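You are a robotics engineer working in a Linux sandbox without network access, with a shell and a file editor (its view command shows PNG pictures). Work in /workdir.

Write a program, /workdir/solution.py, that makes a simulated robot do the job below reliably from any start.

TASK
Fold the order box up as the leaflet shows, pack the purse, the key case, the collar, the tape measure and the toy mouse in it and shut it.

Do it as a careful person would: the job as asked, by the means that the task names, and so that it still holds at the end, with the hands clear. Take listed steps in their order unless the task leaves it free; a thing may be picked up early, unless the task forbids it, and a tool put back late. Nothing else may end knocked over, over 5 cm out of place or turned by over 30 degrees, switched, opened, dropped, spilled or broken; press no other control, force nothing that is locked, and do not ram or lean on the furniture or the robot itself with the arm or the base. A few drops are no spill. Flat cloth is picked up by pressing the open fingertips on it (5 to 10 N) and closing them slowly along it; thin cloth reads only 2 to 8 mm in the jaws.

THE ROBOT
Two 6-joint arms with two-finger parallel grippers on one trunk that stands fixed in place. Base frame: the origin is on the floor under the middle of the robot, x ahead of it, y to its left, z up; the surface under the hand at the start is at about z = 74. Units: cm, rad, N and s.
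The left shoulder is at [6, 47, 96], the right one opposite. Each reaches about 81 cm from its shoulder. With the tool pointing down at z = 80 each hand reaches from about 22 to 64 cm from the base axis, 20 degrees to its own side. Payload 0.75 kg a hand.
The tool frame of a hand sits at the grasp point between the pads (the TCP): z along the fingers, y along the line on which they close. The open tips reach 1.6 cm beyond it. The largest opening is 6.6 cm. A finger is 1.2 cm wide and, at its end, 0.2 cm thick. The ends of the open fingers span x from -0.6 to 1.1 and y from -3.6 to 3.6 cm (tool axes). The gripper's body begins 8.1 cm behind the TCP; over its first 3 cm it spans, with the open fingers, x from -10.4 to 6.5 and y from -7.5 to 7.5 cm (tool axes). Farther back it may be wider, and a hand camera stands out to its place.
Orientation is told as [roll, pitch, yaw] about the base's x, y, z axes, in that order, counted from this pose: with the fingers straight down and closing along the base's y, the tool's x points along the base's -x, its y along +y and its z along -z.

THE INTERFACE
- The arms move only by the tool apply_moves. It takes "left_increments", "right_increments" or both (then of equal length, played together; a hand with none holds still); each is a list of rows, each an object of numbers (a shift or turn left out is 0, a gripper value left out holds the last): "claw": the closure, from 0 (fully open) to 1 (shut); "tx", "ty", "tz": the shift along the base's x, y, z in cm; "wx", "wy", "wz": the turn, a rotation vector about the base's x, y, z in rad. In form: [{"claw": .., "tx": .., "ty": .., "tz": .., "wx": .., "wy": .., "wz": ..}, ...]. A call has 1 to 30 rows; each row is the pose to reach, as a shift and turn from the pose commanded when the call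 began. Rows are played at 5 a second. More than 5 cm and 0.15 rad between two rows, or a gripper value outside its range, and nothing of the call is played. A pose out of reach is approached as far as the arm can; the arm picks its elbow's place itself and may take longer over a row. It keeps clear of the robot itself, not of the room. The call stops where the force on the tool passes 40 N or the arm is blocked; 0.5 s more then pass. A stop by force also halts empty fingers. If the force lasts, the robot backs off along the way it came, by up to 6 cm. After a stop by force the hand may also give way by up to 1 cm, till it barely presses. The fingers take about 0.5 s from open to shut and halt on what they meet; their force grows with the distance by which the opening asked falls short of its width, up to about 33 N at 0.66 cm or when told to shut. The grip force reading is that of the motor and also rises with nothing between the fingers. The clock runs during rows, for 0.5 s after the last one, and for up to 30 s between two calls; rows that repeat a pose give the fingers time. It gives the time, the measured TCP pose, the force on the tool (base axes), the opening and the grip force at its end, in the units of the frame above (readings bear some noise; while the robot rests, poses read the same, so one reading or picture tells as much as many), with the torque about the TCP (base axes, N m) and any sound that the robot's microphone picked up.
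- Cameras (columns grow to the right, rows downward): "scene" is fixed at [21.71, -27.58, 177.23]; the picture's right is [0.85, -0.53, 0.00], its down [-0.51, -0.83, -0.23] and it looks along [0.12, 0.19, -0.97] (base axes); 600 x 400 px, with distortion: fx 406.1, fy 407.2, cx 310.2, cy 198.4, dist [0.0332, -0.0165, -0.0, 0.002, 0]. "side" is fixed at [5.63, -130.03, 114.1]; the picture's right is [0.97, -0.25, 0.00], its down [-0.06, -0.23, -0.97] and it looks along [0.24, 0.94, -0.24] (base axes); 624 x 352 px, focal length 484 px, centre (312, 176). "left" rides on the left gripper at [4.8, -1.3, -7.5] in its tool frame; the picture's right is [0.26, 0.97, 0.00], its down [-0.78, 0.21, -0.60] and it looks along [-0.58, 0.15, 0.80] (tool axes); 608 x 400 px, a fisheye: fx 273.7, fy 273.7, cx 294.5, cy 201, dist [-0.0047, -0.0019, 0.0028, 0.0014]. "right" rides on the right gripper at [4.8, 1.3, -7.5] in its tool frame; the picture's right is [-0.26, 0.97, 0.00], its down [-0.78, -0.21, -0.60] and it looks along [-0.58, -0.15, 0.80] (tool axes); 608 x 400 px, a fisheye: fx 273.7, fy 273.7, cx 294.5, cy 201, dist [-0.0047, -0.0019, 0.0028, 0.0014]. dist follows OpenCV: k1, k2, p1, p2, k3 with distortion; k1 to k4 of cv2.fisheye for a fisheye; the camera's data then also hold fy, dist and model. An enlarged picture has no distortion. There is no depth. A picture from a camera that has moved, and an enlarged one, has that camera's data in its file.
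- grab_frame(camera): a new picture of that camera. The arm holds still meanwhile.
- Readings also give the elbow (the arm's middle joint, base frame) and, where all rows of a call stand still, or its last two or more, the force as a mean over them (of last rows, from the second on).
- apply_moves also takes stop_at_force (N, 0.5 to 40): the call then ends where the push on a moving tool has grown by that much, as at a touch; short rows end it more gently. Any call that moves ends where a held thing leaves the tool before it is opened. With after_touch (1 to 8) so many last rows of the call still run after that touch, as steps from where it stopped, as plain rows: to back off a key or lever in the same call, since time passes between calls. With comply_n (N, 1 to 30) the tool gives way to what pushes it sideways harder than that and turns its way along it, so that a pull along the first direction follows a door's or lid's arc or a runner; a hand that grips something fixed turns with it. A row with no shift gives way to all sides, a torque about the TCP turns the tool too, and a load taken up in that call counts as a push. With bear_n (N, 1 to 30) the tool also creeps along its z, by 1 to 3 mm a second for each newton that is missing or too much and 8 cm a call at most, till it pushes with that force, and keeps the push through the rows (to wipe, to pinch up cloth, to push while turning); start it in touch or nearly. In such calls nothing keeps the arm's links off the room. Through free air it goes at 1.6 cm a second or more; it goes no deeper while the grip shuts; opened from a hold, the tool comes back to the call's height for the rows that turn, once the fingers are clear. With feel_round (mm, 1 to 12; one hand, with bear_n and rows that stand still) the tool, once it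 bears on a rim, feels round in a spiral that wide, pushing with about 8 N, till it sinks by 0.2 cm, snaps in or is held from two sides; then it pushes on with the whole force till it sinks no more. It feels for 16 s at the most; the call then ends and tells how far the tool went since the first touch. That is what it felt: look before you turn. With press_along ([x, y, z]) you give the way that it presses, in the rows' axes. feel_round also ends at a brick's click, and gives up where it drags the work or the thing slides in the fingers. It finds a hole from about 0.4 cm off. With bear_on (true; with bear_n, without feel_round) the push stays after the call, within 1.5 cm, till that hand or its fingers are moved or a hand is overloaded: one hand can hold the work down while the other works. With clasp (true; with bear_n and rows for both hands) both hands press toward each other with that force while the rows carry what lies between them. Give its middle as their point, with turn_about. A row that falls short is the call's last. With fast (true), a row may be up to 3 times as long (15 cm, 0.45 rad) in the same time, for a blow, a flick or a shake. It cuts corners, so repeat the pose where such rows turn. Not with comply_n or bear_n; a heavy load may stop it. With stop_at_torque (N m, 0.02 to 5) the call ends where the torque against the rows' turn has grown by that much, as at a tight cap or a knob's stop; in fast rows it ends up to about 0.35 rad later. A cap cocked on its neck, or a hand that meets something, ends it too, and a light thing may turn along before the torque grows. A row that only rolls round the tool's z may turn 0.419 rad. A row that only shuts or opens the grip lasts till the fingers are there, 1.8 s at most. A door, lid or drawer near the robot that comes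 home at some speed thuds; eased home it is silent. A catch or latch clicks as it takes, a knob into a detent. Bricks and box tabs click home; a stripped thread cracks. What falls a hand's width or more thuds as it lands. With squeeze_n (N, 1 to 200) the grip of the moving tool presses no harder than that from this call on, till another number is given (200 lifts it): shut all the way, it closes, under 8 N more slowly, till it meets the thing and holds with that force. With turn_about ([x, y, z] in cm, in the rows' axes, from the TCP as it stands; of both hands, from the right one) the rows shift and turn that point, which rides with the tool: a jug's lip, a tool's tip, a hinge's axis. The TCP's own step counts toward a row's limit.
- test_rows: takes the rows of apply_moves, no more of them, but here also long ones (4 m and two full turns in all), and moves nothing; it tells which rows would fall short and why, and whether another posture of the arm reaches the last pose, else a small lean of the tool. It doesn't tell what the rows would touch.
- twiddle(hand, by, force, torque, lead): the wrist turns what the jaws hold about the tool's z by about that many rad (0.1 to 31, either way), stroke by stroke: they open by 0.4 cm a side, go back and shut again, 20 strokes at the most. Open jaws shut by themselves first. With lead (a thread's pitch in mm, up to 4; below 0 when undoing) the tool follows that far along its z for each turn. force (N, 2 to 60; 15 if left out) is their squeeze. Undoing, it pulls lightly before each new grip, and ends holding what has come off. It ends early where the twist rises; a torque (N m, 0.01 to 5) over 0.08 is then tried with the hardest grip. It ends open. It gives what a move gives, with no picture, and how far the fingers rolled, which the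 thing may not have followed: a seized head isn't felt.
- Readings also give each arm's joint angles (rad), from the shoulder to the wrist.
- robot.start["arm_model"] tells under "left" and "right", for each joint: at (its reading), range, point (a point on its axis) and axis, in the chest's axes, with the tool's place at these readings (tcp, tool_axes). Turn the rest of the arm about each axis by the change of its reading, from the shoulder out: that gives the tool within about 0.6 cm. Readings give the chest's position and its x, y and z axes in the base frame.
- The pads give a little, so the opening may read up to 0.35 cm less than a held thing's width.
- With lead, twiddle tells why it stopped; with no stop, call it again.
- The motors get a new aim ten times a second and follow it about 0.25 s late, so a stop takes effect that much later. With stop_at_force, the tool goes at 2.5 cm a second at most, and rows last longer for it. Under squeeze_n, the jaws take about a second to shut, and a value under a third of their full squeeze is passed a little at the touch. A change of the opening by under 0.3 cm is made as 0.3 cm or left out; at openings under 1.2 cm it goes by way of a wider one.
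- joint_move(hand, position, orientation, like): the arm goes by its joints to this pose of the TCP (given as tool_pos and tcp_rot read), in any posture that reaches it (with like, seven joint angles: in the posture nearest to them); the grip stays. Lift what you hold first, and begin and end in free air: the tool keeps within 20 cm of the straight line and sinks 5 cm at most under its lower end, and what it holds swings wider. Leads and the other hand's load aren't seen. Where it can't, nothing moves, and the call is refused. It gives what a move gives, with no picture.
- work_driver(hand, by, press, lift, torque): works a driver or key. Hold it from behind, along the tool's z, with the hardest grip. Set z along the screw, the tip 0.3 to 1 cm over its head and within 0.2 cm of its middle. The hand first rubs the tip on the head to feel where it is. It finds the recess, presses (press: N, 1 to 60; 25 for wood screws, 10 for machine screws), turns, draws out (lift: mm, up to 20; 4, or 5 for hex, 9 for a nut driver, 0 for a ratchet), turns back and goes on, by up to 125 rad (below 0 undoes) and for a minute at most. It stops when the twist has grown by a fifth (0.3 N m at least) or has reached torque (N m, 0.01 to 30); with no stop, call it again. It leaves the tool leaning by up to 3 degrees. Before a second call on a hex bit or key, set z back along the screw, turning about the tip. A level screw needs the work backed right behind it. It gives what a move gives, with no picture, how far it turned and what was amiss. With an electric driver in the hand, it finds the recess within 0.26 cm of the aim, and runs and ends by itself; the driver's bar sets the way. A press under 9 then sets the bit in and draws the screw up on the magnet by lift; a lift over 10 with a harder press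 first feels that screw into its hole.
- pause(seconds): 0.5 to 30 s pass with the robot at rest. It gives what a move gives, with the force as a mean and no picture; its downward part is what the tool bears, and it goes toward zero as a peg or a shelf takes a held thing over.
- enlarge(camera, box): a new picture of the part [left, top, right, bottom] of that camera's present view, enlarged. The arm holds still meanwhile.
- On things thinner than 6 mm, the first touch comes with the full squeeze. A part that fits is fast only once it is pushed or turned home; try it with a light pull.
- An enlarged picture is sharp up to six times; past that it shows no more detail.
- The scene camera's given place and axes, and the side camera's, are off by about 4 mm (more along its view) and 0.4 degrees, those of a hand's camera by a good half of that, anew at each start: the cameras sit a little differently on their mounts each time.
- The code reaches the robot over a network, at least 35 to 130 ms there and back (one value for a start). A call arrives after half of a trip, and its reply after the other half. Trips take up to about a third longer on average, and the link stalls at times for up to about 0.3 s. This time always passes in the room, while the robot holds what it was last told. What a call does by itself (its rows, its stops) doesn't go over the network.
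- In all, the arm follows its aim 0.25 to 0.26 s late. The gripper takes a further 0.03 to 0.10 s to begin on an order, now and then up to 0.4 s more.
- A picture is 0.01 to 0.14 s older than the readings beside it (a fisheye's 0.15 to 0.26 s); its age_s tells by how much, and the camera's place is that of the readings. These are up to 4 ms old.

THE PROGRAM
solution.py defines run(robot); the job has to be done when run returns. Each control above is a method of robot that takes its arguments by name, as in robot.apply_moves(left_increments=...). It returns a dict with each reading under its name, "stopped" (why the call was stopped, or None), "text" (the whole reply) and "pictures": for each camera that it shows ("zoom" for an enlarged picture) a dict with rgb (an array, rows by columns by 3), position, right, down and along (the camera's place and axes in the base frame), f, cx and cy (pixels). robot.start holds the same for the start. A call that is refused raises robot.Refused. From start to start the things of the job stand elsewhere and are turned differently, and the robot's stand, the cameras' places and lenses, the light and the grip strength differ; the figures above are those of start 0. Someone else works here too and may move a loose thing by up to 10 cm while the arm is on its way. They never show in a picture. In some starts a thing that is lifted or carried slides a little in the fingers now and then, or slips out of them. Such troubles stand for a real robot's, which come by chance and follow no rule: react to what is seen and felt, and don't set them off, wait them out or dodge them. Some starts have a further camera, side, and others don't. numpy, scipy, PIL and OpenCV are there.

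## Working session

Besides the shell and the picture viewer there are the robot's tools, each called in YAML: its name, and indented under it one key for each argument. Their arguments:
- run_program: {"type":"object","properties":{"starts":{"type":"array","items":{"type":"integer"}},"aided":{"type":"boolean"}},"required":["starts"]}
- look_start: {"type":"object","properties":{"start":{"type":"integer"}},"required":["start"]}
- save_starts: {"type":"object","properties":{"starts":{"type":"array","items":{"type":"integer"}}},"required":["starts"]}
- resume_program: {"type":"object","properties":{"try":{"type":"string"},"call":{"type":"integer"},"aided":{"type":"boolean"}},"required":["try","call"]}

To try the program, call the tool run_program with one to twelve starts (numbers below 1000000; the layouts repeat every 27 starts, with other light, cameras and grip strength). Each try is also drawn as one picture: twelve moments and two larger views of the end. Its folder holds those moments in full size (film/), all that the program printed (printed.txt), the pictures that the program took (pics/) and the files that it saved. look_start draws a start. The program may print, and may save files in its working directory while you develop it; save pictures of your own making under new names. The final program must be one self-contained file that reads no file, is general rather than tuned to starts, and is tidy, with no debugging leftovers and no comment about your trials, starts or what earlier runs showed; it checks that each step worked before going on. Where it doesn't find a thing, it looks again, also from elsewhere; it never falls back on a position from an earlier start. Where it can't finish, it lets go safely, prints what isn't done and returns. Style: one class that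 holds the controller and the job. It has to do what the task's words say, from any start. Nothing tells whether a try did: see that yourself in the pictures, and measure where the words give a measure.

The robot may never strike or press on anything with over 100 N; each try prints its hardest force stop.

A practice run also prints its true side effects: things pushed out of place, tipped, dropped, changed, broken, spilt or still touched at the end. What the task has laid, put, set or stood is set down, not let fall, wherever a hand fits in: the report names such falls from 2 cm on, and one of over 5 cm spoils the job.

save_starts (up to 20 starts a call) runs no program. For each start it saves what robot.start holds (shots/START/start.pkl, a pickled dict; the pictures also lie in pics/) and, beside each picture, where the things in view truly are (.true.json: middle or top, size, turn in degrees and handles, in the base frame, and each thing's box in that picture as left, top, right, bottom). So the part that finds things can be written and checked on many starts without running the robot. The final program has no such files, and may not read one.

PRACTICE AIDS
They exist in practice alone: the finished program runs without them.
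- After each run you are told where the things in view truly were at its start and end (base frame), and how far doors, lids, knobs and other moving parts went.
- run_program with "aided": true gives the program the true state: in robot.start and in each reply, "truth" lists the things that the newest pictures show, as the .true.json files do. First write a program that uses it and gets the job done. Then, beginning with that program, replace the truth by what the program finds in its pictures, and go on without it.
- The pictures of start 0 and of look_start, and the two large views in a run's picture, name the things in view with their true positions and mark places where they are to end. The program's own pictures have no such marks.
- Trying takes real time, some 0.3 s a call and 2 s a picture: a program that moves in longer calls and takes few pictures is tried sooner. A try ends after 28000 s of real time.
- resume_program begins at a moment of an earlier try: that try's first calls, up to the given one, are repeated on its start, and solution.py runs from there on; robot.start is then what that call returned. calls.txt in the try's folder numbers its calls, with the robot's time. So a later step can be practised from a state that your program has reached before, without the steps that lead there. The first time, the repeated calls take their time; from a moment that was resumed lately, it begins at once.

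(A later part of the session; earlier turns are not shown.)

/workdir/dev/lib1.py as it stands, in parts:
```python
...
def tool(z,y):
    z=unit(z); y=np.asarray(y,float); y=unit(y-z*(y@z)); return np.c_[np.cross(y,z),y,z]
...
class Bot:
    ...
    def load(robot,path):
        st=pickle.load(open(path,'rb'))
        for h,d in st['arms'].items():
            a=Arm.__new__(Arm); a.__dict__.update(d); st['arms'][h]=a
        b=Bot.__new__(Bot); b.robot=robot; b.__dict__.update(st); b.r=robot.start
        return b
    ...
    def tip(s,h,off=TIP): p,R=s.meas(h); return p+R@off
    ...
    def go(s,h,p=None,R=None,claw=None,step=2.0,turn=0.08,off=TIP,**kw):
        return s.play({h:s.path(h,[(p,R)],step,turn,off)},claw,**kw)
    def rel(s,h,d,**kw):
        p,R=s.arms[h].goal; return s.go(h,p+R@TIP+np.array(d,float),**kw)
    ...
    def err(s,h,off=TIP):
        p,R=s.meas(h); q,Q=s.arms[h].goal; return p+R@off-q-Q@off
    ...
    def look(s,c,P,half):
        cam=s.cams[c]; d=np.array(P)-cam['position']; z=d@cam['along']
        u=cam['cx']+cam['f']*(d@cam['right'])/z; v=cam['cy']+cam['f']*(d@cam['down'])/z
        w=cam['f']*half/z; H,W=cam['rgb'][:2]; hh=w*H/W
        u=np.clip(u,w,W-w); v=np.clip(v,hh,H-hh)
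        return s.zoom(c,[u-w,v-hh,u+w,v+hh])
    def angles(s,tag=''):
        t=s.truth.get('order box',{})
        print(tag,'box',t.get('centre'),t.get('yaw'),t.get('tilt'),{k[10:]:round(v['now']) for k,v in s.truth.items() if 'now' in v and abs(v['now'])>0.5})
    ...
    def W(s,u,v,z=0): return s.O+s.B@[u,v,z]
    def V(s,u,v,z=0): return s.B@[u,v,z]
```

View /workdir/dev/v.png

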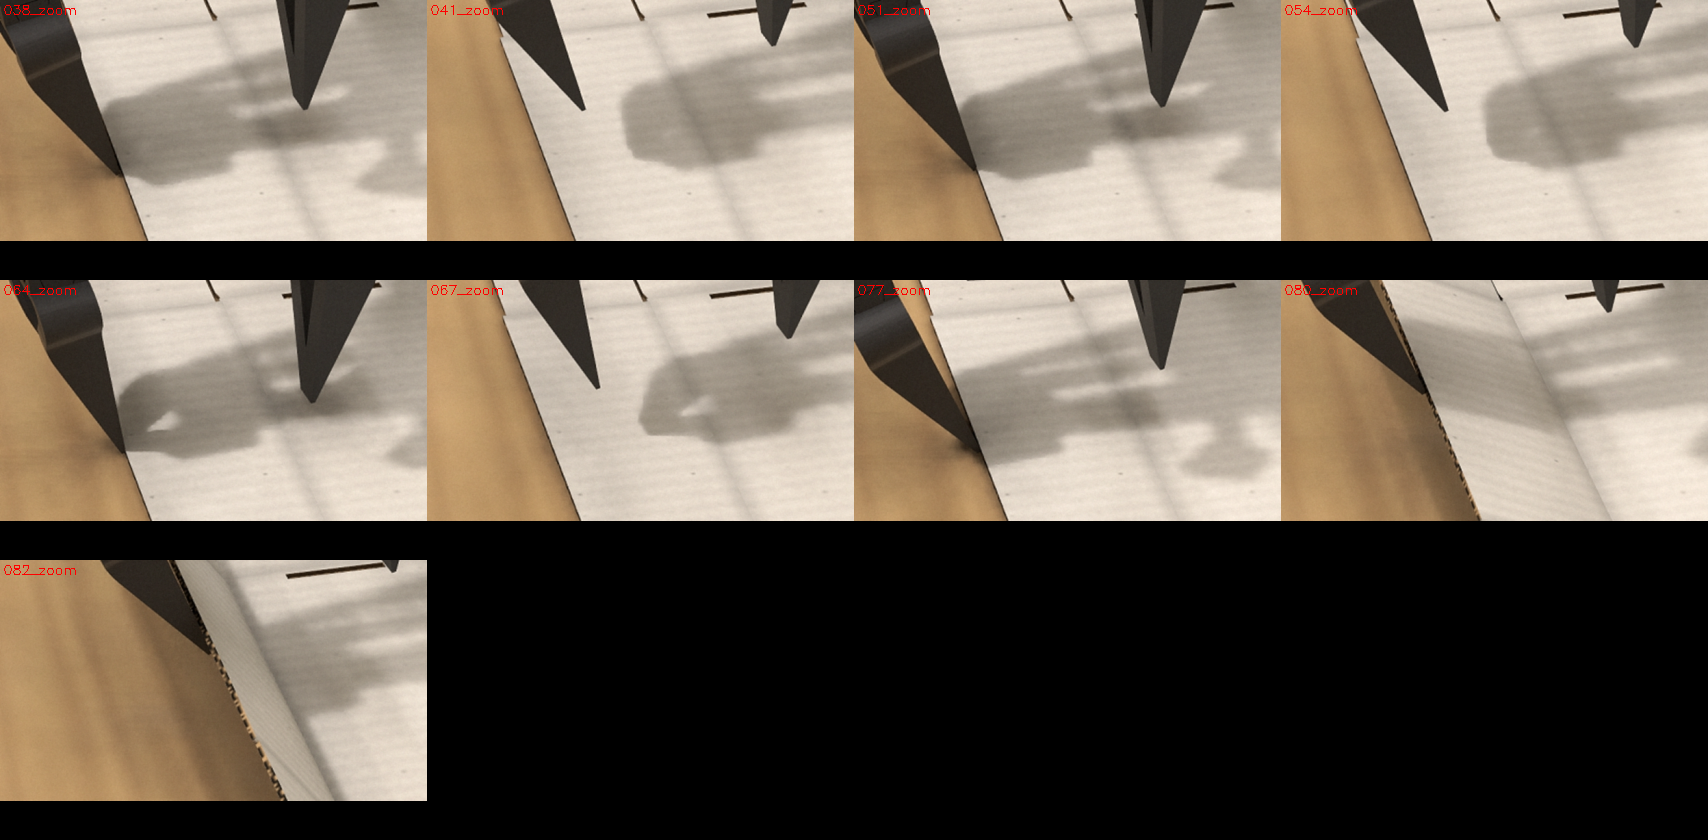

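```bash
cd /workdir; cat > dev/e5.py <<'EOF'
def run(robot):
    b=Bot.load(robot,'/workdir/runs/014_start23/st_a.pkl'); W,V=b.W,b.V
    F=np.array([0.25,3.3,1.6])
    T=lambda d:tool(V(np.sin(np.radians(d)),0,-np.cos(np.radians(d))),V(-1,0))
    def see(): 
        b.look('side',W(-9,-1,2),14); print(b.tip('right',F),b.err('right',F),b.r['right_ft_force'],end=' '); b.angles()
    b.go('right',W(-11,0,2.7),off=F,step=0.3); see()
    for u in (-11,-9.3,-8,-6.5):
        b.go('right',W(u,0,2.7),T(17),off=F,step=0.4); see()
        b.go('right',W(-14,0,1.5),off=F,step=0.6); see()
    robot.pause(seconds=10); see()
    robot.pause(seconds=30); see()
    b.go('right',W(-6.5,0,2.7),off=F,step=0.4); see()
    robot.pause(seconds=10)
    b.go('right',W(-14,0,1.5),off=F,step=0.6); see()
    b.go('right',W(-9,0,3.5),T(30),off=F,step=0.6)
    b.go('right',W(-5.5,0,2.0),T(50),off=F,step=0.4); see()
    b.go('right',W(-9,0,3.5),T(30),off=F,step=0.6)
    b.go('right',W(-14,0,2.5),off=F,step=0.6); see()
    robot.pause(seconds=30); see()
EOF
cat dev/lib1.py dev/e5.py > solution.py
```

```text
(no output)
```

resume_program:
  try: "014_start23"
  call: 45
  aided: true

```text
start 23: the program ran to its end; ended at 182 s after 35 calls; force stops 0; side effects: order box is still touched; picture: runs/015_start23/film.png
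truly, at the start (base frame, cm): order box middle [45.0, -1.7, 74.1], turned -180.0 degrees; purse middle [48.9, 27.1, 74.9], turned 50.0 degrees; order box inside top [45.0, -1.9, 74.2], turned -180.0 degrees; key case middle [32.9, 24.2, 74.9], turned -98.0 degrees; collar middle [24.9, 24.8, 74.8], turned 130.0 degrees; tape measure middle [40.2, 25.7, 74.8], turned 151.0 degrees; toy mouse middle [58.0, 17.0, 74.9], turned 175.0 degrees; brass s type middle [44.8, 35.0, 75.1], turned -90.0 degrees; brass e type middle [36.8, 35.0, 75.1], turned -90.0 degrees; type holder middle [42.8, 54.5, 76.0], turned -90.0 degrees; brass h type middle [28.8, 40.5, 75.1], turned -90.0 degrees; brass paw type middle [28.8, 35.0, 75.1], turned -90.0 degrees; thumb nut middle [28.8, 49.0, 74.8], turned -90.0 degrees; type leaflet middle [66.7, 54.0, 87.3], turned -90.0 degrees; order box right side middle [33.2, -1.7, 74.1], turned to 0.0 degrees (shut 90.0, open 0.0); end stop middle [28.8, 58.2, 74.7], turned -90.0 degrees
truly, at the end (base frame, cm): order box middle [45.6, -2.2, 74.1], turned 180.0 degrees; purse middle [48.9, 27.1, 74.9], turned 50.0 degrees; order box inside top [45.6, -2.3, 74.2], turned 180.0 degrees; key case middle [32.9, 24.2, 74.9], turned -98.0 degrees; collar middle [24.9, 24.8, 74.8], turned 130.0 degrees; tape measure middle [40.2, 25.7, 74.8], turned 151.0 degrees; toy mouse middle [58.0, 17.0, 74.9], turned 175.0 degrees; order box right side middle [33.8, -2.1, 74.1], turned to 0.0 degrees (shut 90.0, open 0.0); order box front wall middle [45.7, 9.0, 74.1], turned to 0.0 degrees (shut 90.0, open 0.0); order box wall top middle [45.7, 12.0, 74.1], turned to -0.0 degrees (shut 90.0, open 0.0); order box left side middle [57.5, -2.2, 74.1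], turned to 0.1 degrees (shut 90.0, open 0.0); order box left front ear middle [57.4, 9.0, 74.1], turned to 0.0 degrees (shut 90.0, open 0.0); order box right front ear middle [33.9, 9.0, 74.1], turned to 0.0 degrees (shut 90.0, open 0.0); order box right back ear middle [33.8, -13.2, 74.1], turned to 0.0 degrees (shut 90.0, open 0.0); order box inner wall middle [45.7, 14.8, 74.1], turned to -0.0 degrees (shut 90.0, open 0.0); order box back wall middle [45.6, -13.3, 74.1], turned to 0.0 degrees (shut 90.0, open 0.0)
truly, parts that move: order box right side turns from 90 (shut) to 0 (open) degrees: 0 at the start, 0 to 0.1 on the way, 0 at the end; order box front wall turns from 90 (shut) to 0 (open) degrees: 0 at the start, 0 to 0 on the way, 0 at the end; order box right back ear turns from 90 (shut) to 0 (open) degrees: 0 at the start, 0 to 0.1 on the way, 0 at the end; order box wall top turns from 90 (shut) to 0 (open) degrees: -0 at the start, -0 to -0 on the way, -0 at the end; order box left side turns from 90 (shut) to 0 (open) degrees: 0 at the start, 0 to 0.1 on the way, 0.1 at the end; order box left front ear turns from 90 (shut) to 0 (open) degrees: 0 at the start, 0 to 0 on the way, 0 at the end; order box inner wall turns from 90 (shut) to 0 (open) degrees: -0 at the start, -0 to -0 on the way, -0 at the end; order box right front ear turns from 90 (shut) to 0 (open) degrees: 0 at the start, 0 to 0 on the way, 0 at the end
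[34.32 -2.22 76.63] [-0.08 -0.02 -0.07] [-10.2, -15.3, 2.7]  box [45.4, -2.2, 74.1] 180.0 0 {}
[34.24 -2.27 76.52] [-0.16 -0.07 -0.18] [9.6, 16.3, -4.9]  box [45.4, -2.2, 74.1] 180.0 0 {}
[31.39 -2.29 75.2 ] [-0.01 -0.09 -0.3 ] [9.9, 15.6, -5.6]  box [45.4, -2.2, 74.1] 180.0 0 {}
[36.04 -2.22 76.67] [-0.06 -0.02 -0.03] [-10.0, -15.6, 2.2]  box [45.4, -2.2, 74.1] 180.0 0 {}
[31.39 -2.32 75.25] [-0.01 -0.12 -0.25] [9.4, 16.0, -4.3]  box [45.4, -2.2, 74.1] 180.0 0 {}
[37.35 -2.17 76.72] [-0.05  0.03  0.02] [-10.7, -15.9, 2.5]  box [45.4, -2.2, 74.1] 180.0 0 {}
[31.31 -2.32 75.25] [-0.09 -0.12 -0.25] [8.6, 16.5, -6.6]  box [45.4, -2.2, 74.1] 180.0 0 {}
[38.4  -2.08 76.65] [-0.5   0.12 -0.05] [-16.1, -20.4, 2.9]  box [45.5, -2.2, 74.1] 180.0 0 {}
[31.41 -2.34 75.18] [ 0.01 -0.14 -0.32] [9.7, 15.7, -5.1]  box [45.6, -2.2, 74.1] 180.0 0 {}
[31.41 -2.34 75.18] [ 0.01 -0.14 -0.32] [9.7, 15.7, -5.1]  box [45.6, -2.2, 74.1] 180.0 0 {}
[31.41 -2.34 75.18] [ 0.01 -0.14 -0.32] [9.7, 15.7, -5.1]  box [45.6, -2.2, 74.1] 180.0 0 {}
[38.53 -2.12 76.54] [-0.37  0.08 -0.16] [-15.8, -18.0, 3.2]  box [45.6, -2.2, 74.1] 180.0 0 {}
[31.36 -2.27 75.28] [-0.04 -0.07 -0.22] [9.5, 15.6, -5.5]  box [45.6, -2.1, 74.1] 180.0 0 {}
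[39.71 -2.27 75.79] [-0.19 -0.07 -0.21] [1.9, 3.7, 4.1]  box [45.6, -2.1, 74.1] 180.0 0 {}
[31.31 -2.31 76.23] [-0.09 -0.11 -0.27] [6.6, 15.0, -6.2]  box [45.6, -2.2, 74.1] 180.0 0 {}
[31.31 -2.31 76.23] [-0.09 -0.11 -0.27] [6.6, 15.0, -6.2]  box [45.6, -2.2, 74.1] 180.0 0 {}
```

```bash
cd /workdir; wc -l runs/014_start23/calls.txt; tail -4 runs/014_start23/calls.txt
```

```text
68 runs/014_start23/calls.txt
65 75.6 s apply_moves
66 75.7 s enlarge
67 77.8 s apply_moves
68 77.9 s enlarge
```

```bash
cd /workdir; ls; ls dev runs; cat dev/lib1.py; cat dev/e5.py
```

```text
dev
pics
runs
shots
solution.py
start0
dev:
blank.png
e1.py
e2.py
e3.py
e4.py
e5.py
kin.py
kin2.py
kinc.py
lib0.py
lib1.py
m0.png
m1.png
m2.png
mont.py
util.py
v.png

runs:
003_start25
004_start25
005_start25
006_start25
006_start4
007_start25
007_start4
008_start25
009_start23
010_start23
011_start23
012_start23
013_start23
014_start23
015_start23
import numpy as np, cv2, pickle
from scipy.spatial.transform import Rotation as Rot
np.set_printoptions(precision=2, suppress=True, linewidth=170)
R0=np.diag([-1.,1,-1]); IDX=[0,1,3,4,5,6]; UP=np.array([0,0,1.])
def rpy2R(a): return Rot.from_euler('xyz',a).as_matrix()@R0
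def R2rpy(R): return Rot.from_matrix(R@R0).as_euler('xyz')
def rv(R): return Rot.from_matrix(R).as_rotvec()
def vr(v): return cv2.Rodrigues(np.asarray(v,float))[0]
def D(*a): return rpy2R(np.radians(a))
def unit(v): v=np.asarray(v,float); return v/np.linalg.norm(v)
def tool(z,y):
    z=unit(z); y=np.asarray(y,float); y=unit(y-z*(y@z)); return np.c_[np.cross(y,z),y,z]
TIP=np.array([0.25,0,1.6])
class Arm:
    def __init__(s,name,m,chest):
        s.name=name
        s.at=np.array(m['at'])[IDX]; s.P=np.array(m['point'])[IDX]+chest; s.A=np.array(m['axis'])[IDX]
        s.A/=np.linalg.norm(s.A,axis=1)[:,None]; s.range=np.array(m['range'])[IDX]
        s.tcp=np.array(m['tcp'])+chest; u,_,v=np.linalg.svd(np.array(m['tool_axes']).T); s.R=u@v
        s.trim=np.zeros((2,6))
    def fk(s,q):
        R=np.eye(3); t=np.zeros(3); P=[];A=[]
        for i in range(6):
            p=R@s.P[i]+t; a=R@s.A[i]; P.append(p);A.append(a)
            Q=vr(a*(q[i]-s.at[i])); R=Q@R; t=Q@(t-p)+p
        p=R@s.tcp+t; P=np.array(P);A=np.array(A)
        return p,R@s.R,np.vstack([np.cross(A,p-P).T,A.T]),P,A
    def ik(s,p,R,q):
        q=np.array(q,float); W=np.array([1,1,1,30,30,30.])
        for _ in range(60):
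            a,B,J,_,_=s.fk(q); e=np.r_[p-a,rv(R@B.T)]*W
            if np.abs(e).max()<1e-3: break
            J=J*W[:,None]; d=np.linalg.solve(J.T@J+0.3*np.eye(6),J.T@e); q+=d*min(1,0.3/np.abs(d).max())
        if np.abs(e).max()>0.1 or (q<s.range[:,0]+0.03).any() or (q>s.range[:,1]-0.03).any(): raise RuntimeError(f'{s.name} cannot reach {p} {q} {e}')
        return q
    def lag(s,q,sign):
        p,R,J,P,A=s.fk(q); lev=lambda j,c:np.cross(c-P[j],[0,0,-1])@A[j]
        g=(0.35*lev(1,P[2])+0.65*lev(1,P[4])+0.25*lev(1,p))/100
        plus=np.array([-3,-4+16*g,-2,-4,-4,-3]); minus=np.array([3,5+75*g,14,4,4,3])
        return np.where(sign>0,plus/1000+s.trim[0],minus/1000+s.trim[1])
class Bot:
    def __init__(s,robot,state=None):
        s.robot=robot; s.r=robot.start; s.truth={}; s.note(s.r)
        if state:
            s.__dict__.update(state); s.read(); return
        s.cams={c:{k:(v if k!='rgb' else v.shape) for k,v in p.items()} for c,p in s.r['pictures'].items()}
        s.arms={h:Arm(h,s.r['arm_model'][h],np.array([0,0,96.])) for h in ('left','right')}
        s.read()
        for h,a in s.arms.items():
            p=np.array(s.r[h+'_tool_pos'])+[0,0,1.0]
            s.r=robot.joint_move(hand=h,position=[float(x) for x in p],orientation=[0,0,0]); s.read()
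            a.cmd=(p,R0); a.qc=a.ik(p,R0,a.q); a.goal=a.fk(a.q)[:2]; a.sign=np.ones(6)
        s.ncall=2
    def save(s,tag):
        st={k:v for k,v in s.__dict__.items() if k not in('robot','r','arms')}
        st['arms']={h:dict(a.__dict__) for h,a in s.arms.items()}
        pickle.dump(st,open(f'st_{tag}.pkl','wb')); print('SAVED',tag,'call',s.ncall)
    @staticmethod
    def load(robot,path):
        st=pickle.load(open(path,'rb'))
        for h,d in st['arms'].items():
            a=Arm.__new__(Arm); a.__dict__.update(d); st['arms'][h]=a
        b=Bot.__new__(Bot); b.robot=robot; b.__dict__.update(st); b.r=robot.start
        return b
    def note(s,r):
        for t in r.get('truth',[]): s.truth[t['name']]=t
    def read(s):
        for h,a in s.arms.items(): a.q=np.array(s.r[h+'_joint angles'])[IDX]
    def meas(s,h): return s.arms[h].fk(s.arms[h].q)[:2]
    def tip(s,h,off=TIP): p,R=s.meas(h); return p+R@off
    def path(s,h,ways,step=2.0,turn=0.1,off=TIP):
        p,R=s.arms[h].goal; p=p+R@off; out=[]
        for q,Q in ways:
            q=p if q is None else np.array(q,float); Q=R if Q is None else Q
            w=rv(Q@R.T); n=max(1,int(np.ceil(max(np.linalg.norm(q-p)/step,np.linalg.norm(w)/turn))))
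            for i in range(n):
                B=vr(w*(i+1)/n)@R; out.append((p+(q-p)*(i+1)/n-B@off,B))
            p,R=q,Q
        return out
    def play(s,paths,claw=None,hold=0,**kw):
        plans={}
        for h,v in paths.items():
            a=s.arms[h]; q=a.q; qp=a.q.copy(); qc=a.qc.copy(); plan=[]; sign=a.sign.copy()
            for i,(p,R) in enumerate(v):
                q=a.ik(p,R,q); go=np.abs(q-qp)>0.0015; new=np.where(go,np.sign(q-qp),sign); lag=a.lag(q,new)
                if i==0 and (new!=sign)[1:3].any():
                    plan.append(np.where(new!=sign,qp-lag,qc))
                sign=new; qc=np.where(go,q-lag,qc); qp=np.where(go,q,qp); plan.append(qc)
            a.sign=sign; a.goal=v[-1]; plans[h]=plan
        n=max(len(v) for v in plans.values())+hold
        for i0 in range(0,n,30):
            args={}
            for h,v in plans.items():
                a=s.arms[h]; p,R=a.cmd; rows=[]
                for i in range(i0,min(n,i0+30)):
                    a.qc=v[min(i,len(v)-1)]; q,Q=a.fk(a.qc)[:2]; w=rv(Q@R.T); d=q-p
                    row=dict(tx=d[0],ty=d[1],tz=d[2],wx=w[0],wy=w[1],wz=w[2])
                    if claw is not None: row['claw']=claw
                    rows.append({k:float(x) for k,x in row.items()})
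                args[h+'_increments']=rows; a.cmd=(q,Q)
            s.r=s.robot.apply_moves(**args,**kw); s.read(); s.ncall+=1
            odd=[l for l in s.r['text'].split('\n') if not l.startswith(('left_','right_','chest','time','left joints','right joints'))]
            if odd: print('NOTE',odd)
            if s.r['stopped'] or 'reach' in s.r['text']: raise RuntimeError('stopped')
        return s.r
    def go(s,h,p=None,R=None,claw=None,step=2.0,turn=0.08,off=TIP,**kw):
        return s.play({h:s.path(h,[(p,R)],step,turn,off)},claw,**kw)
    def rel(s,h,d,**kw):
        p,R=s.arms[h].goal; return s.go(h,p+R@TIP+np.array(d,float),**kw)
    def grip(s,h,claw,**kw):
        s.r=s.robot.apply_moves(**{h+'_increments':[{'claw':float(claw)}]},**kw); s.read(); s.ncall+=1
    def err(s,h,off=TIP):
        p,R=s.meas(h); q,Q=s.arms[h].goal; return p+R@off-q-Q@off
    def show(s,h,tag='',off=TIP):
        print(tag,h[0],'tip',s.tip(h,off),'err',s.err(h,off),'F',np.array(s.r[h+'_ft_force']),'w',s.r[h+'_grip_width'])
    def touch(s,h,off=TIP,tol=0.35,step=0.25,n=14):
        for i in range(n):
            s.rel(h,[0,0,-step],step=1)
            if s.err(h,off)[2]>tol: break
        return s.tip(h,off)[2]
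    def pic(s,c):
        r=s.robot.grab_frame(camera=c); s.note(r); s.ncall+=1; return r['pictures'][c]
    def zoom(s,c,box):
        r=s.robot.enlarge(camera=c,box=[int(b) for b in box]); s.note(r); s.ncall+=1; return r['pictures']['zoom']
    def look(s,c,P,half):
        cam=s.cams[c]; d=np.array(P)-cam['position']; z=d@cam['along']
        u=cam['cx']+cam['f']*(d@cam['right'])/z; v=cam['cy']+cam['f']*(d@cam['down'])/z
        w=cam['f']*half/z; H,W=cam['rgb'][:2]; hh=w*H/W
        u=np.clip(u,w,W-w); v=np.clip(v,hh,H-hh)
        return s.zoom(c,[u-w,v-hh,u+w,v+hh])
    def angles(s,tag=''):
        t=s.truth.get('order box',{})
        print(tag,'box',t.get('centre'),t.get('yaw'),t.get('tilt'),{k[10:]:round(v['now']) for k,v in s.truth.items() if 'now' in v and abs(v['now'])>0.5})
    def frame(s):
        t=s.truth['order box']; a=np.radians(t['yaw']-180)
        s.O=np.array(t['centre'][:2]+[74.]); s.B=vr([0,0,a])
    def W(s,u,v,z=0): return s.O+s.B@[u,v,z]
    def V(s,u,v,z=0): return s.B@[u,v,z]
def run(robot):
    b=Bot.load(robot,'/workdir/runs/014_start23/st_a.pkl'); W,V=b.W,b.V
    F=np.array([0.25,3.3,1.6])
    T=lambda d:tool(V(np.sin(np.radians(d)),0,-np.cos(np.radians(d))),V(-1,0))
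    def see(): 
        b.look('side',W(-9,-1,2),14); print(b.tip('right',F),b.err('right',F),b.r['right_ft_force'],end=' '); b.angles()
    b.go('right',W(-11,0,2.7),off=F,step=0.3); see()
    for u in (-11,-9.3,-8,-6.5):
        b.go('right',W(u,0,2.7),T(17),off=F,step=0.4); see()
        b.go('right',W(-14,0,1.5),off=F,step=0.6); see()
    robot.pause(seconds=10); see()
    robot.pause(seconds=30); see()
    b.go('right',W(-6.5,0,2.7),off=F,step=0.4); see()
    robot.pause(seconds=10)
    b.go('right',W(-14,0,1.5),off=F,step=0.6); see()
    b.go('right',W(-9,0,3.5),T(30),off=F,step=0.6)
    b.go('right',W(-5.5,0,2.0),T(50),off=F,step=0.4); see()
    b.go('right',W(-9,0,3.5),T(30),off=F,step=0.6)
    b.go('right',W(-14,0,2.5),off=F,step=0.6); see()
    robot.pause(seconds=30); see()
```

```bash
cd /workdir; cat dev/mont.py dev/util.py; ls shots/23 shots/23/pics; cat runs/014_start23/calls.txt | tail -30
```

```text
#!/usr/bin/env python3
# mont.py run [cols] [scale] [selection...]  -> dev/v.png
import sys,glob,cv2,numpy as np,os
run=sorted(glob.glob(f'/workdir/runs/*{sys.argv[1]}_*'))[-1] if not os.path.isdir(sys.argv[1]) else sys.argv[1]
cols=int(sys.argv[2]); sc=float(sys.argv[3])
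fs=[f for f in sorted(glob.glob(run+'/pics/*.png'),key=lambda f:int(os.path.basename(f).split('_')[0])) if not os.path.basename(f).startswith('000')]
sel=sys.argv[4:]
if sel:
    out=[]
    for s in sel:
        if ':' in s:
            a=[int(x) if x else None for x in s.split(':')]; out+=fs[slice(*a)]
        elif s.lstrip('-').isdigit(): out.append(fs[int(s)])
        else: out+=sorted(glob.glob(run+'/'+s))
    fs=out
W,H=int(610*sc),int(400*sc); ims=[]
for f in fs:
    im=cv2.imread(f); k=min(W/im.shape[1],H/im.shape[0]); im=cv2.resize(im,None,fx=k,fy=k,interpolation=cv2.INTER_AREA)
    t=np.zeros((H,W,3),np.uint8); t[:im.shape[0],:im.shape[1]]=im[:H,:W]
    cv2.putText(t,os.path.basename(f)[:-4],(3,14),0,0.45,(0,0,255),1); ims.append(t)
while len(ims)%cols: ims.append(np.zeros((H,W,3),np.uint8))
cv2.imwrite('/workdir/dev/v.png',np.vstack([np.hstack(ims[i:i+cols]) for i in range(0,len(ims),cols)]))
print(run,len(fs))
import json, numpy as np, cv2
def load(path):
    c=json.load(open(path.replace('.png','.json')))
    c={k:(np.array(v) if isinstance(v,list) else v) for k,v in c.items()}
    c['rgb']=cv2.imread(path)[:,:,::-1].copy()
    return c
def project(c,P):
    P=np.asarray(P,float); d=P-c['position']
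    x,y,z=d@c['right'],d@c['down'],d@c['along']
    m=c.get('model')
    if m=='fisheye':
        r=np.hypot(x,y)+1e-12; t=np.arctan2(r,z); k=c['dist']
        td=t*(1+k[0]*t**2+k[1]*t**4+k[2]*t**6+k[3]*t**8)
        u,v=x/r*td,y/r*td
    else:
        u,v=x/z,y/z
        if m=='radial':
            k=c['dist']; r2=u*u+v*v; g=1+k[0]*r2+k[1]*r2**2+k[4]*r2**3
            u,v=u*g+2*k[2]*u*v+k[3]*(r2+2*u*u), v*g+k[2]*(r2+2*v*v)+2*k[3]*u*v
    return np.stack([c['cx']+c['f']*u,c['cy']+c.get('fy',c['f'])*v],-1)
shots/23:
pics
start.pkl

shots/23/pics:
000_left.json
000_left.png
000_left.true.json
000_right.json
000_right.png
000_right.true.json
000_scene.json
000_scene.png
000_scene.true.json
000_side.json
000_side.png
000_side.true.json
39 46.2 s apply_moves
40 47.3 s apply_moves
41 49.4 s apply_moves
42 49.5 s enlarge
43 52.3 s apply_moves
44 52.5 s enlarge
45 52.6 s grab_frame
46 54.3 s apply_moves
47 55.1 s apply_moves
48 56.2 s apply_moves
49 57.0 s apply_moves
50 58.1 s apply_moves
51 59.1 s apply_moves
52 61.0 s apply_moves
53 61.1 s enlarge
54 63.8 s apply_moves
55 63.9 s enlarge
56 64.0 s grab_frame
57 65.7 s apply_moves
58 66.7 s apply_moves
59 67.6 s apply_moves
60 68.6 s apply_moves
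61 69.5 s apply_moves
62 70.5 s apply_moves
63 72.6 s apply_moves
64 72.7 s enlarge
65 75.6 s apply_moves
66 75.7 s enlarge
67 77.8 s apply_moves
68 77.9 s enlarge
```

resume_program:
  try: "014_start23"
  call: 66
  aided: true

```text
start 23: the program ran to its end; ended at 205 s after 35 calls; force stops 0; side effects: order box is still touched; picture: runs/016_start23/film.png
truly, at the start (base frame, cm): order box middle [45.0, -1.7, 74.1], turned -180.0 degrees; purse middle [48.9, 27.1, 74.9], turned 50.0 degrees; order box inside top [45.0, -1.9, 74.2], turned -180.0 degrees; key case middle [32.9, 24.2, 74.9], turned -98.0 degrees; collar middle [24.9, 24.8, 74.8], turned 130.0 degrees; tape measure middle [40.2, 25.7, 74.8], turned 151.0 degrees; toy mouse middle [58.0, 17.0, 74.9], turned 175.0 degrees; brass s type middle [44.8, 35.0, 75.1], turned -90.0 degrees; brass e type middle [36.8, 35.0, 75.1], turned -90.0 degrees; type holder middle [42.8, 54.5, 76.0], turned -90.0 degrees; brass h type middle [28.8, 40.5, 75.1], turned -90.0 degrees; brass paw type middle [28.8, 35.0, 75.1], turned -90.0 degrees; thumb nut middle [28.8, 49.0, 74.8], turned -90.0 degrees; type leaflet middle [66.7, 54.0, 87.3], turned -90.0 degrees; order box right side middle [33.2, -1.7, 74.1], turned to 0.0 degrees (shut 90.0, open 0.0); end stop middle [28.8, 58.2, 74.7], turned -90.0 degrees
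truly, at the end (base frame, cm): order box middle [45.8, -2.2, 74.1], turned -180.0 degrees; purse middle [48.9, 27.1, 74.9], turned 50.0 degrees; order box inside top [45.8, -2.3, 74.2], turned -180.0 degrees; key case middle [32.9, 24.2, 74.9], turned -98.0 degrees; collar middle [24.9, 24.8, 74.8], turned 130.0 degrees; tape measure middle [40.2, 25.7, 74.8], turned 151.0 degrees; toy mouse middle [58.0, 17.0, 74.9], turned 175.0 degrees; order box right side middle [36.3, -2.3, 76.8], turned to 81.4 degrees (shut 90.0, open 0.0); order box front wall middle [45.7, 9.0, 74.1], turned to 0.0 degrees (shut 90.0, open 0.0); order box wall top middle [45.7, 11.9, 74.1], turned to -0.0 degrees (shut 90.0, open 0.0); order box left side middle [57.6, -2.1, 74.1], turned to 0.0 degrees (shut 90.0, open 0.0); order box left front ear middle [57.5, 9.0, 74.1], turned to 0.1 degrees (shut 90.0, open 0.0); order box right front ear middle [36.2, 8.9, 76.7], turned to -0.7 degrees (shut 90.0, open 0.0); order box right back ear middle [36.3, -13.4, 76.7], turned to -0.7 degrees (shut 90.0, open 0.0); order box inner wall middle [45.7, 14.8, 74.1], turned to -0.0 degrees (shut 90.0, open 0.0); order box back wall middle [45.8, -13.4, 74.1], turned to 0.0 degrees (shut 90.0, open 0.0)
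truly, parts that move: order box right side turns from 90 (shut) to 0 (open) degrees: 0 at the start, 0 to 144.1 on the way, 81.4 at the end; order box front wall turns from 90 (shut) to 0 (open) degrees: 0 at the start, 0 to 0 on the way, 0 at the end; order box wall top turns from 90 (shut) to 0 (open) degrees: -0 at the start, -0 to -0 on the way, -0 at the end; order box left side turns from 90 (shut) to 0 (open) degrees: 0 at the start, 0 to 0 on the way, 0 at the end; order box left front ear turns from 90 (shut) to 0 (open) degrees: 0 at the start, 0 to 0.1 on the way, 0.1 at the end; order box right front ear turns from 90 (shut) to 0 (open) degrees: 0 at the start, -10.9 to 0 on the way, -0.7 at the end; order box right back ear turns from 90 (shut) to 0 (open) degrees: 0 at the start, -10.9 to 0 on the way, -0.7 at the end; order box inner wall turns from 90 (shut) to 0 (open) degrees: -0 at the start, -0 to -0 on the way, -0 at the end
[33.73 -1.87 76.66] [-0.67  0.33 -0.04] [-11.6, -12.8, 3.2]  box [45.6, -2.2, 74.1] -180.0 0 {'right side': 53}
[33.87 -1.92 76.59] [-0.53  0.28 -0.11] [-11.7, -13.1, 3.9]  box [45.6, -2.2, 74.1] -180.0 0 {'right side': 54}
[31.41 -2.31 75.25] [ 0.01 -0.11 -0.25] [8.6, 16.1, -6.5]  box [45.6, -2.2, 74.1] -180.0 0 {'right side': 26}
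[35.5  -1.96 76.6 ] [-0.6   0.24 -0.1 ] [-11.8, -14.6, 2.7]  box [45.6, -2.2, 74.1] -180.0 0 {'right side': 72}
[31.31 -2.19 75.32] [-0.09  0.01 -0.18] [7.9, 15.2, -5.6]  box [45.6, -2.3, 74.1] -180.0 0 {'right side': 35}
[36.74 -1.96 76.42] [-0.66  0.24 -0.28] [-13.7, -16.1, 2.3]  box [45.6, -2.3, 74.1] -180.0 0 {'right side': 99}
[31.46 -2.28 75.29] [ 0.06 -0.08 -0.21] [8.9, 14.2, -5.5]  box [45.6, -2.3, 74.1] -180.0 0 {'right side': 49}
[38.17 -1.85 76.59] [-0.73  0.35 -0.11] [-13.8, -14.3, 2.8]  box [45.6, -2.3, 74.1] -180.0 0 {'right side': 128}
[31.46 -2.29 75.29] [ 0.06 -0.09 -0.21] [8.0, 16.0, -5.9]  box [45.6, -2.3, 74.1] -180.0 0 {'right side': 66}
[31.46 -2.29 75.29] [ 0.06 -0.09 -0.21] [8.0, 16.0, -5.9]  box [45.6, -2.3, 74.1] -180.0 0 {'right side': 66}
[31.46 -2.29 75.29] [ 0.06 -0.09 -0.21] [8.0, 16.0, -5.9]  box [45.6, -2.3, 74.1] -180.0 0 {'right side': 66}
[38.28 -1.88 76.58] [-0.62  0.32 -0.12] [-13.4, -15.0, 2.9]  box [45.6, -2.3, 74.1] -180.0 0 {'right side': 130}
[31.39 -2.28 75.29] [-0.01 -0.08 -0.21] [6.9, 15.2, -6.0]  box [45.6, -2.3, 74.1] -180.0 0 {'right side': 78}
[39.15 -1.9  76.08] [-0.75  0.3   0.08] [-6.0, -1.1, 7.5]  box [45.8, -2.2, 74.1] -180.0 0 {'right side': 144, 'right back ear': -11, 'right front ear': -11}
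[31.45 -2.26 76.3 ] [ 0.05 -0.06 -0.2 ] [5.4, 14.5, -5.7]  box [45.8, -2.2, 74.1] -180.0 0 {'right side': 81, 'right back ear': -1, 'right front ear': -1}
[31.45 -2.26 76.3 ] [ 0.05 -0.06 -0.2 ] [5.4, 14.5, -5.7]  box [45.8, -2.2, 74.1] -180.0 0 {'right side': 81, 'right back ear': -1, 'right front ear': -1}
```

```bash
cd /workdir; cat > dev/e6.py <<'EOF'
def run(robot):
    import time
    b=Bot.load(robot,'/workdir/runs/014_start23/st_a.pkl'); W,V=b.W,b.V
    F=np.array([0.25,3.3,1.6])
    T=lambda d:tool(V(np.sin(np.radians(d)),0,-np.cos(np.radians(d))),V(-1,0))
    def see(tag=''): 
        b.look('side',W(-9,-1,2),14); b.angles(f"{tag} t={b.r['time']:.0f}")
    b.go('right',W(-11,0,2.7),off=F,step=0.3)
    for hold in (0,0,5,10,30,60,120):
        b.go('right',W(-8,0,2.7),T(17),off=F,step=0.6)
        if hold==0: see('held')
        t0=time.time()
        for i in range(int(np.ceil(hold/30))): robot.pause(seconds=min(30,hold))
        b.go('right',W(-14,0,1.5),off=F,step=0.8); see(f'hold {hold}')
    b.go('right',W(-17,0,1.5),off=F,step=0.8)
    b.rel('left',[0,3,6])
    see('holder off')
    for u in (-10,-9,-8,-7,-5):
        b.go('right',W(u,0,3.5),T(17),off=F,step=0.6); see(f'u {u}')
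EOF
cat dev/lib1.py dev/e6.py > solution.py
```

```text
(no output)
```

resume_program:
  try: "014_start23"
  call: 66
  aided: true

```text
start 23: the program ran to its end; ended at 359 s after 46 calls; force stops 0; side effects: order box right side is still touched; picture: runs/017_start23/film.png
truly, at the start (base frame, cm): order box middle [45.0, -1.7, 74.1], turned -180.0 degrees; purse middle [48.9, 27.1, 74.9], turned 50.0 degrees; order box inside top [45.0, -1.9, 74.2], turned -180.0 degrees; key case middle [32.9, 24.2, 74.9], turned -98.0 degrees; collar middle [24.9, 24.8, 74.8], turned 130.0 degrees; tape measure middle [40.2, 25.7, 74.8], turned 151.0 degrees; toy mouse middle [58.0, 17.0, 74.9], turned 175.0 degrees; brass s type middle [44.8, 35.0, 75.1], turned -90.0 degrees; brass e type middle [36.8, 35.0, 75.1], turned -90.0 degrees; type holder middle [42.8, 54.5, 76.0], turned -90.0 degrees; brass h type middle [28.8, 40.5, 75.1], turned -90.0 degrees; brass paw type middle [28.8, 35.0, 75.1], turned -90.0 degrees; thumb nut middle [28.8, 49.0, 74.8], turned -90.0 degrees; type leaflet middle [66.7, 54.0, 87.3], turned -90.0 degrees; order box right side middle [33.2, -1.7, 74.1], turned to 0.0 degrees (shut 90.0, open 0.0); end stop middle [28.8, 58.2, 74.7], turned -90.0 degrees
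truly, at the end (base frame, cm): order box middle [49.1, -2.2, 74.1], turned 178.0 degrees; purse middle [48.9, 27.1, 74.9], turned 50.0 degrees; order box inside top [49.1, -2.4, 74.2], turned 178.0 degrees; key case middle [32.9, 24.2, 74.9], turned -98.0 degrees; collar middle [24.9, 24.8, 74.8], turned 130.0 degrees; tape measure middle [40.2, 25.7, 74.8], turned 151.0 degrees; toy mouse middle [60.3, 17.0, 74.9], turned 173.0 degrees; order box right side middle [40.2, -2.0, 76.8], turned to 95.1 degrees (shut 90.0, open 0.0); order box front wall middle [49.4, 8.9, 74.1], turned to 0.0 degrees (shut 90.0, open 0.0); order box wall top middle [49.5, 11.9, 74.1], turned to -0.0 degrees (shut 90.0, open 0.0); order box right front ear middle [40.6, 9.2, 76.8], turned to 0.0 degrees (shut 90.0, open 0.0); order box inner wall middle [49.6, 14.7, 74.1], turned to -0.0 degrees (shut 90.0, open 0.0); order box right back ear middle [39.9, -13.1, 76.8], turned to 0.0 degrees (shut 90.0, open 0.0); order box back wall middle [48.8, -13.4, 74.1], turned to -0.0 degrees (shut 90.0, open 0.0); order box left front ear middle [61.2, 8.5, 74.1], turned to 0.0 degrees (shut 90.0, open 0.0); order box left side middle [60.9, -2.6, 74.1], turned to 0.4 degrees (shut 90.0, open 0.0)
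truly, parts that move: order box right side turns from 90 (shut) to 0 (open) degrees: 0 at the start, 0 to 107.8 on the way, 95.1 at the end; order box front wall turns from 90 (shut) to 0 (open) degrees: 0 at the start, 0 to 0 on the way, 0 at the end; order box wall top turns from 90 (shut) to 0 (open) degrees: -0 at the start, -0 to -0 on the way, -0 at the end; order box left side turns from 90 (shut) to 0 (open) degrees: 0 at the start, 0 to 0.4 on the way, 0.4 at the end; order box right front ear turns from 90 (shut) to 0 (open) degrees: 0 at the start, 0 to 0 on the way, 0 at the end; order box left front ear turns from 90 (shut) to 0 (open) degrees: 0 at the start, 0 to 0 on the way, 0 at the end; order box right back ear turns from 90 (shut) to 0 (open) degrees: 0 at the start, 0 to 0 on the way, 0 at the end; order box inner wall turns from 90 (shut) to 0 (open) degrees: -0 at the start, -0 to -0 on the way, -0 at the end
held t=79 box [45.6, -2.2, 74.1] -180.0 0 {'right side': 99}
hold 0 t=82 box [45.6, -2.2, 74.1] -180.0 0 {'right side': 49}
held t=85 box [45.6, -2.2, 74.1] -180.0 0 {'right side': 101}
hold 0 t=88 box [45.6, -2.2, 74.1] -180.0 0 {'right side': 52}
hold 5 t=99 box [45.6, -2.2, 74.1] -180.0 0 {'right side': 59}
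hold 10 t=115 box [45.6, -2.2, 74.1] -180.0 0 {'right side': 61}
hold 30 t=152 box [45.6, -2.2, 74.1] -180.0 0 {'right side': 63}
hold 60 t=218 box [45.7, -2.2, 74.1] -180.0 0 {'right side': 63}
hold 120 t=347 box [45.7, -2.2, 74.1] -180.0 0 {'right side': 63}
holder off t=350 box [45.4, -1.9, 74.1] -179.0 0 {'right side': 56}
u -10 t=354 box [47.0, -2.1, 74.1] 179.0 0 {'right side': 59}
u -9 t=355 box [47.9, -2.2, 74.1] 178.0 0 {'right side': 59}
u -8 t=356 box [48.4, -2.3, 74.1] 178.0 0 {'right side': 64}
u -7 t=357 box [48.4, -2.3, 74.1] 178.0 0 {'right side': 74}
u -5 t=359 box [49.1, -2.3, 74.1] 178.0 0 {'right side': 95}
```

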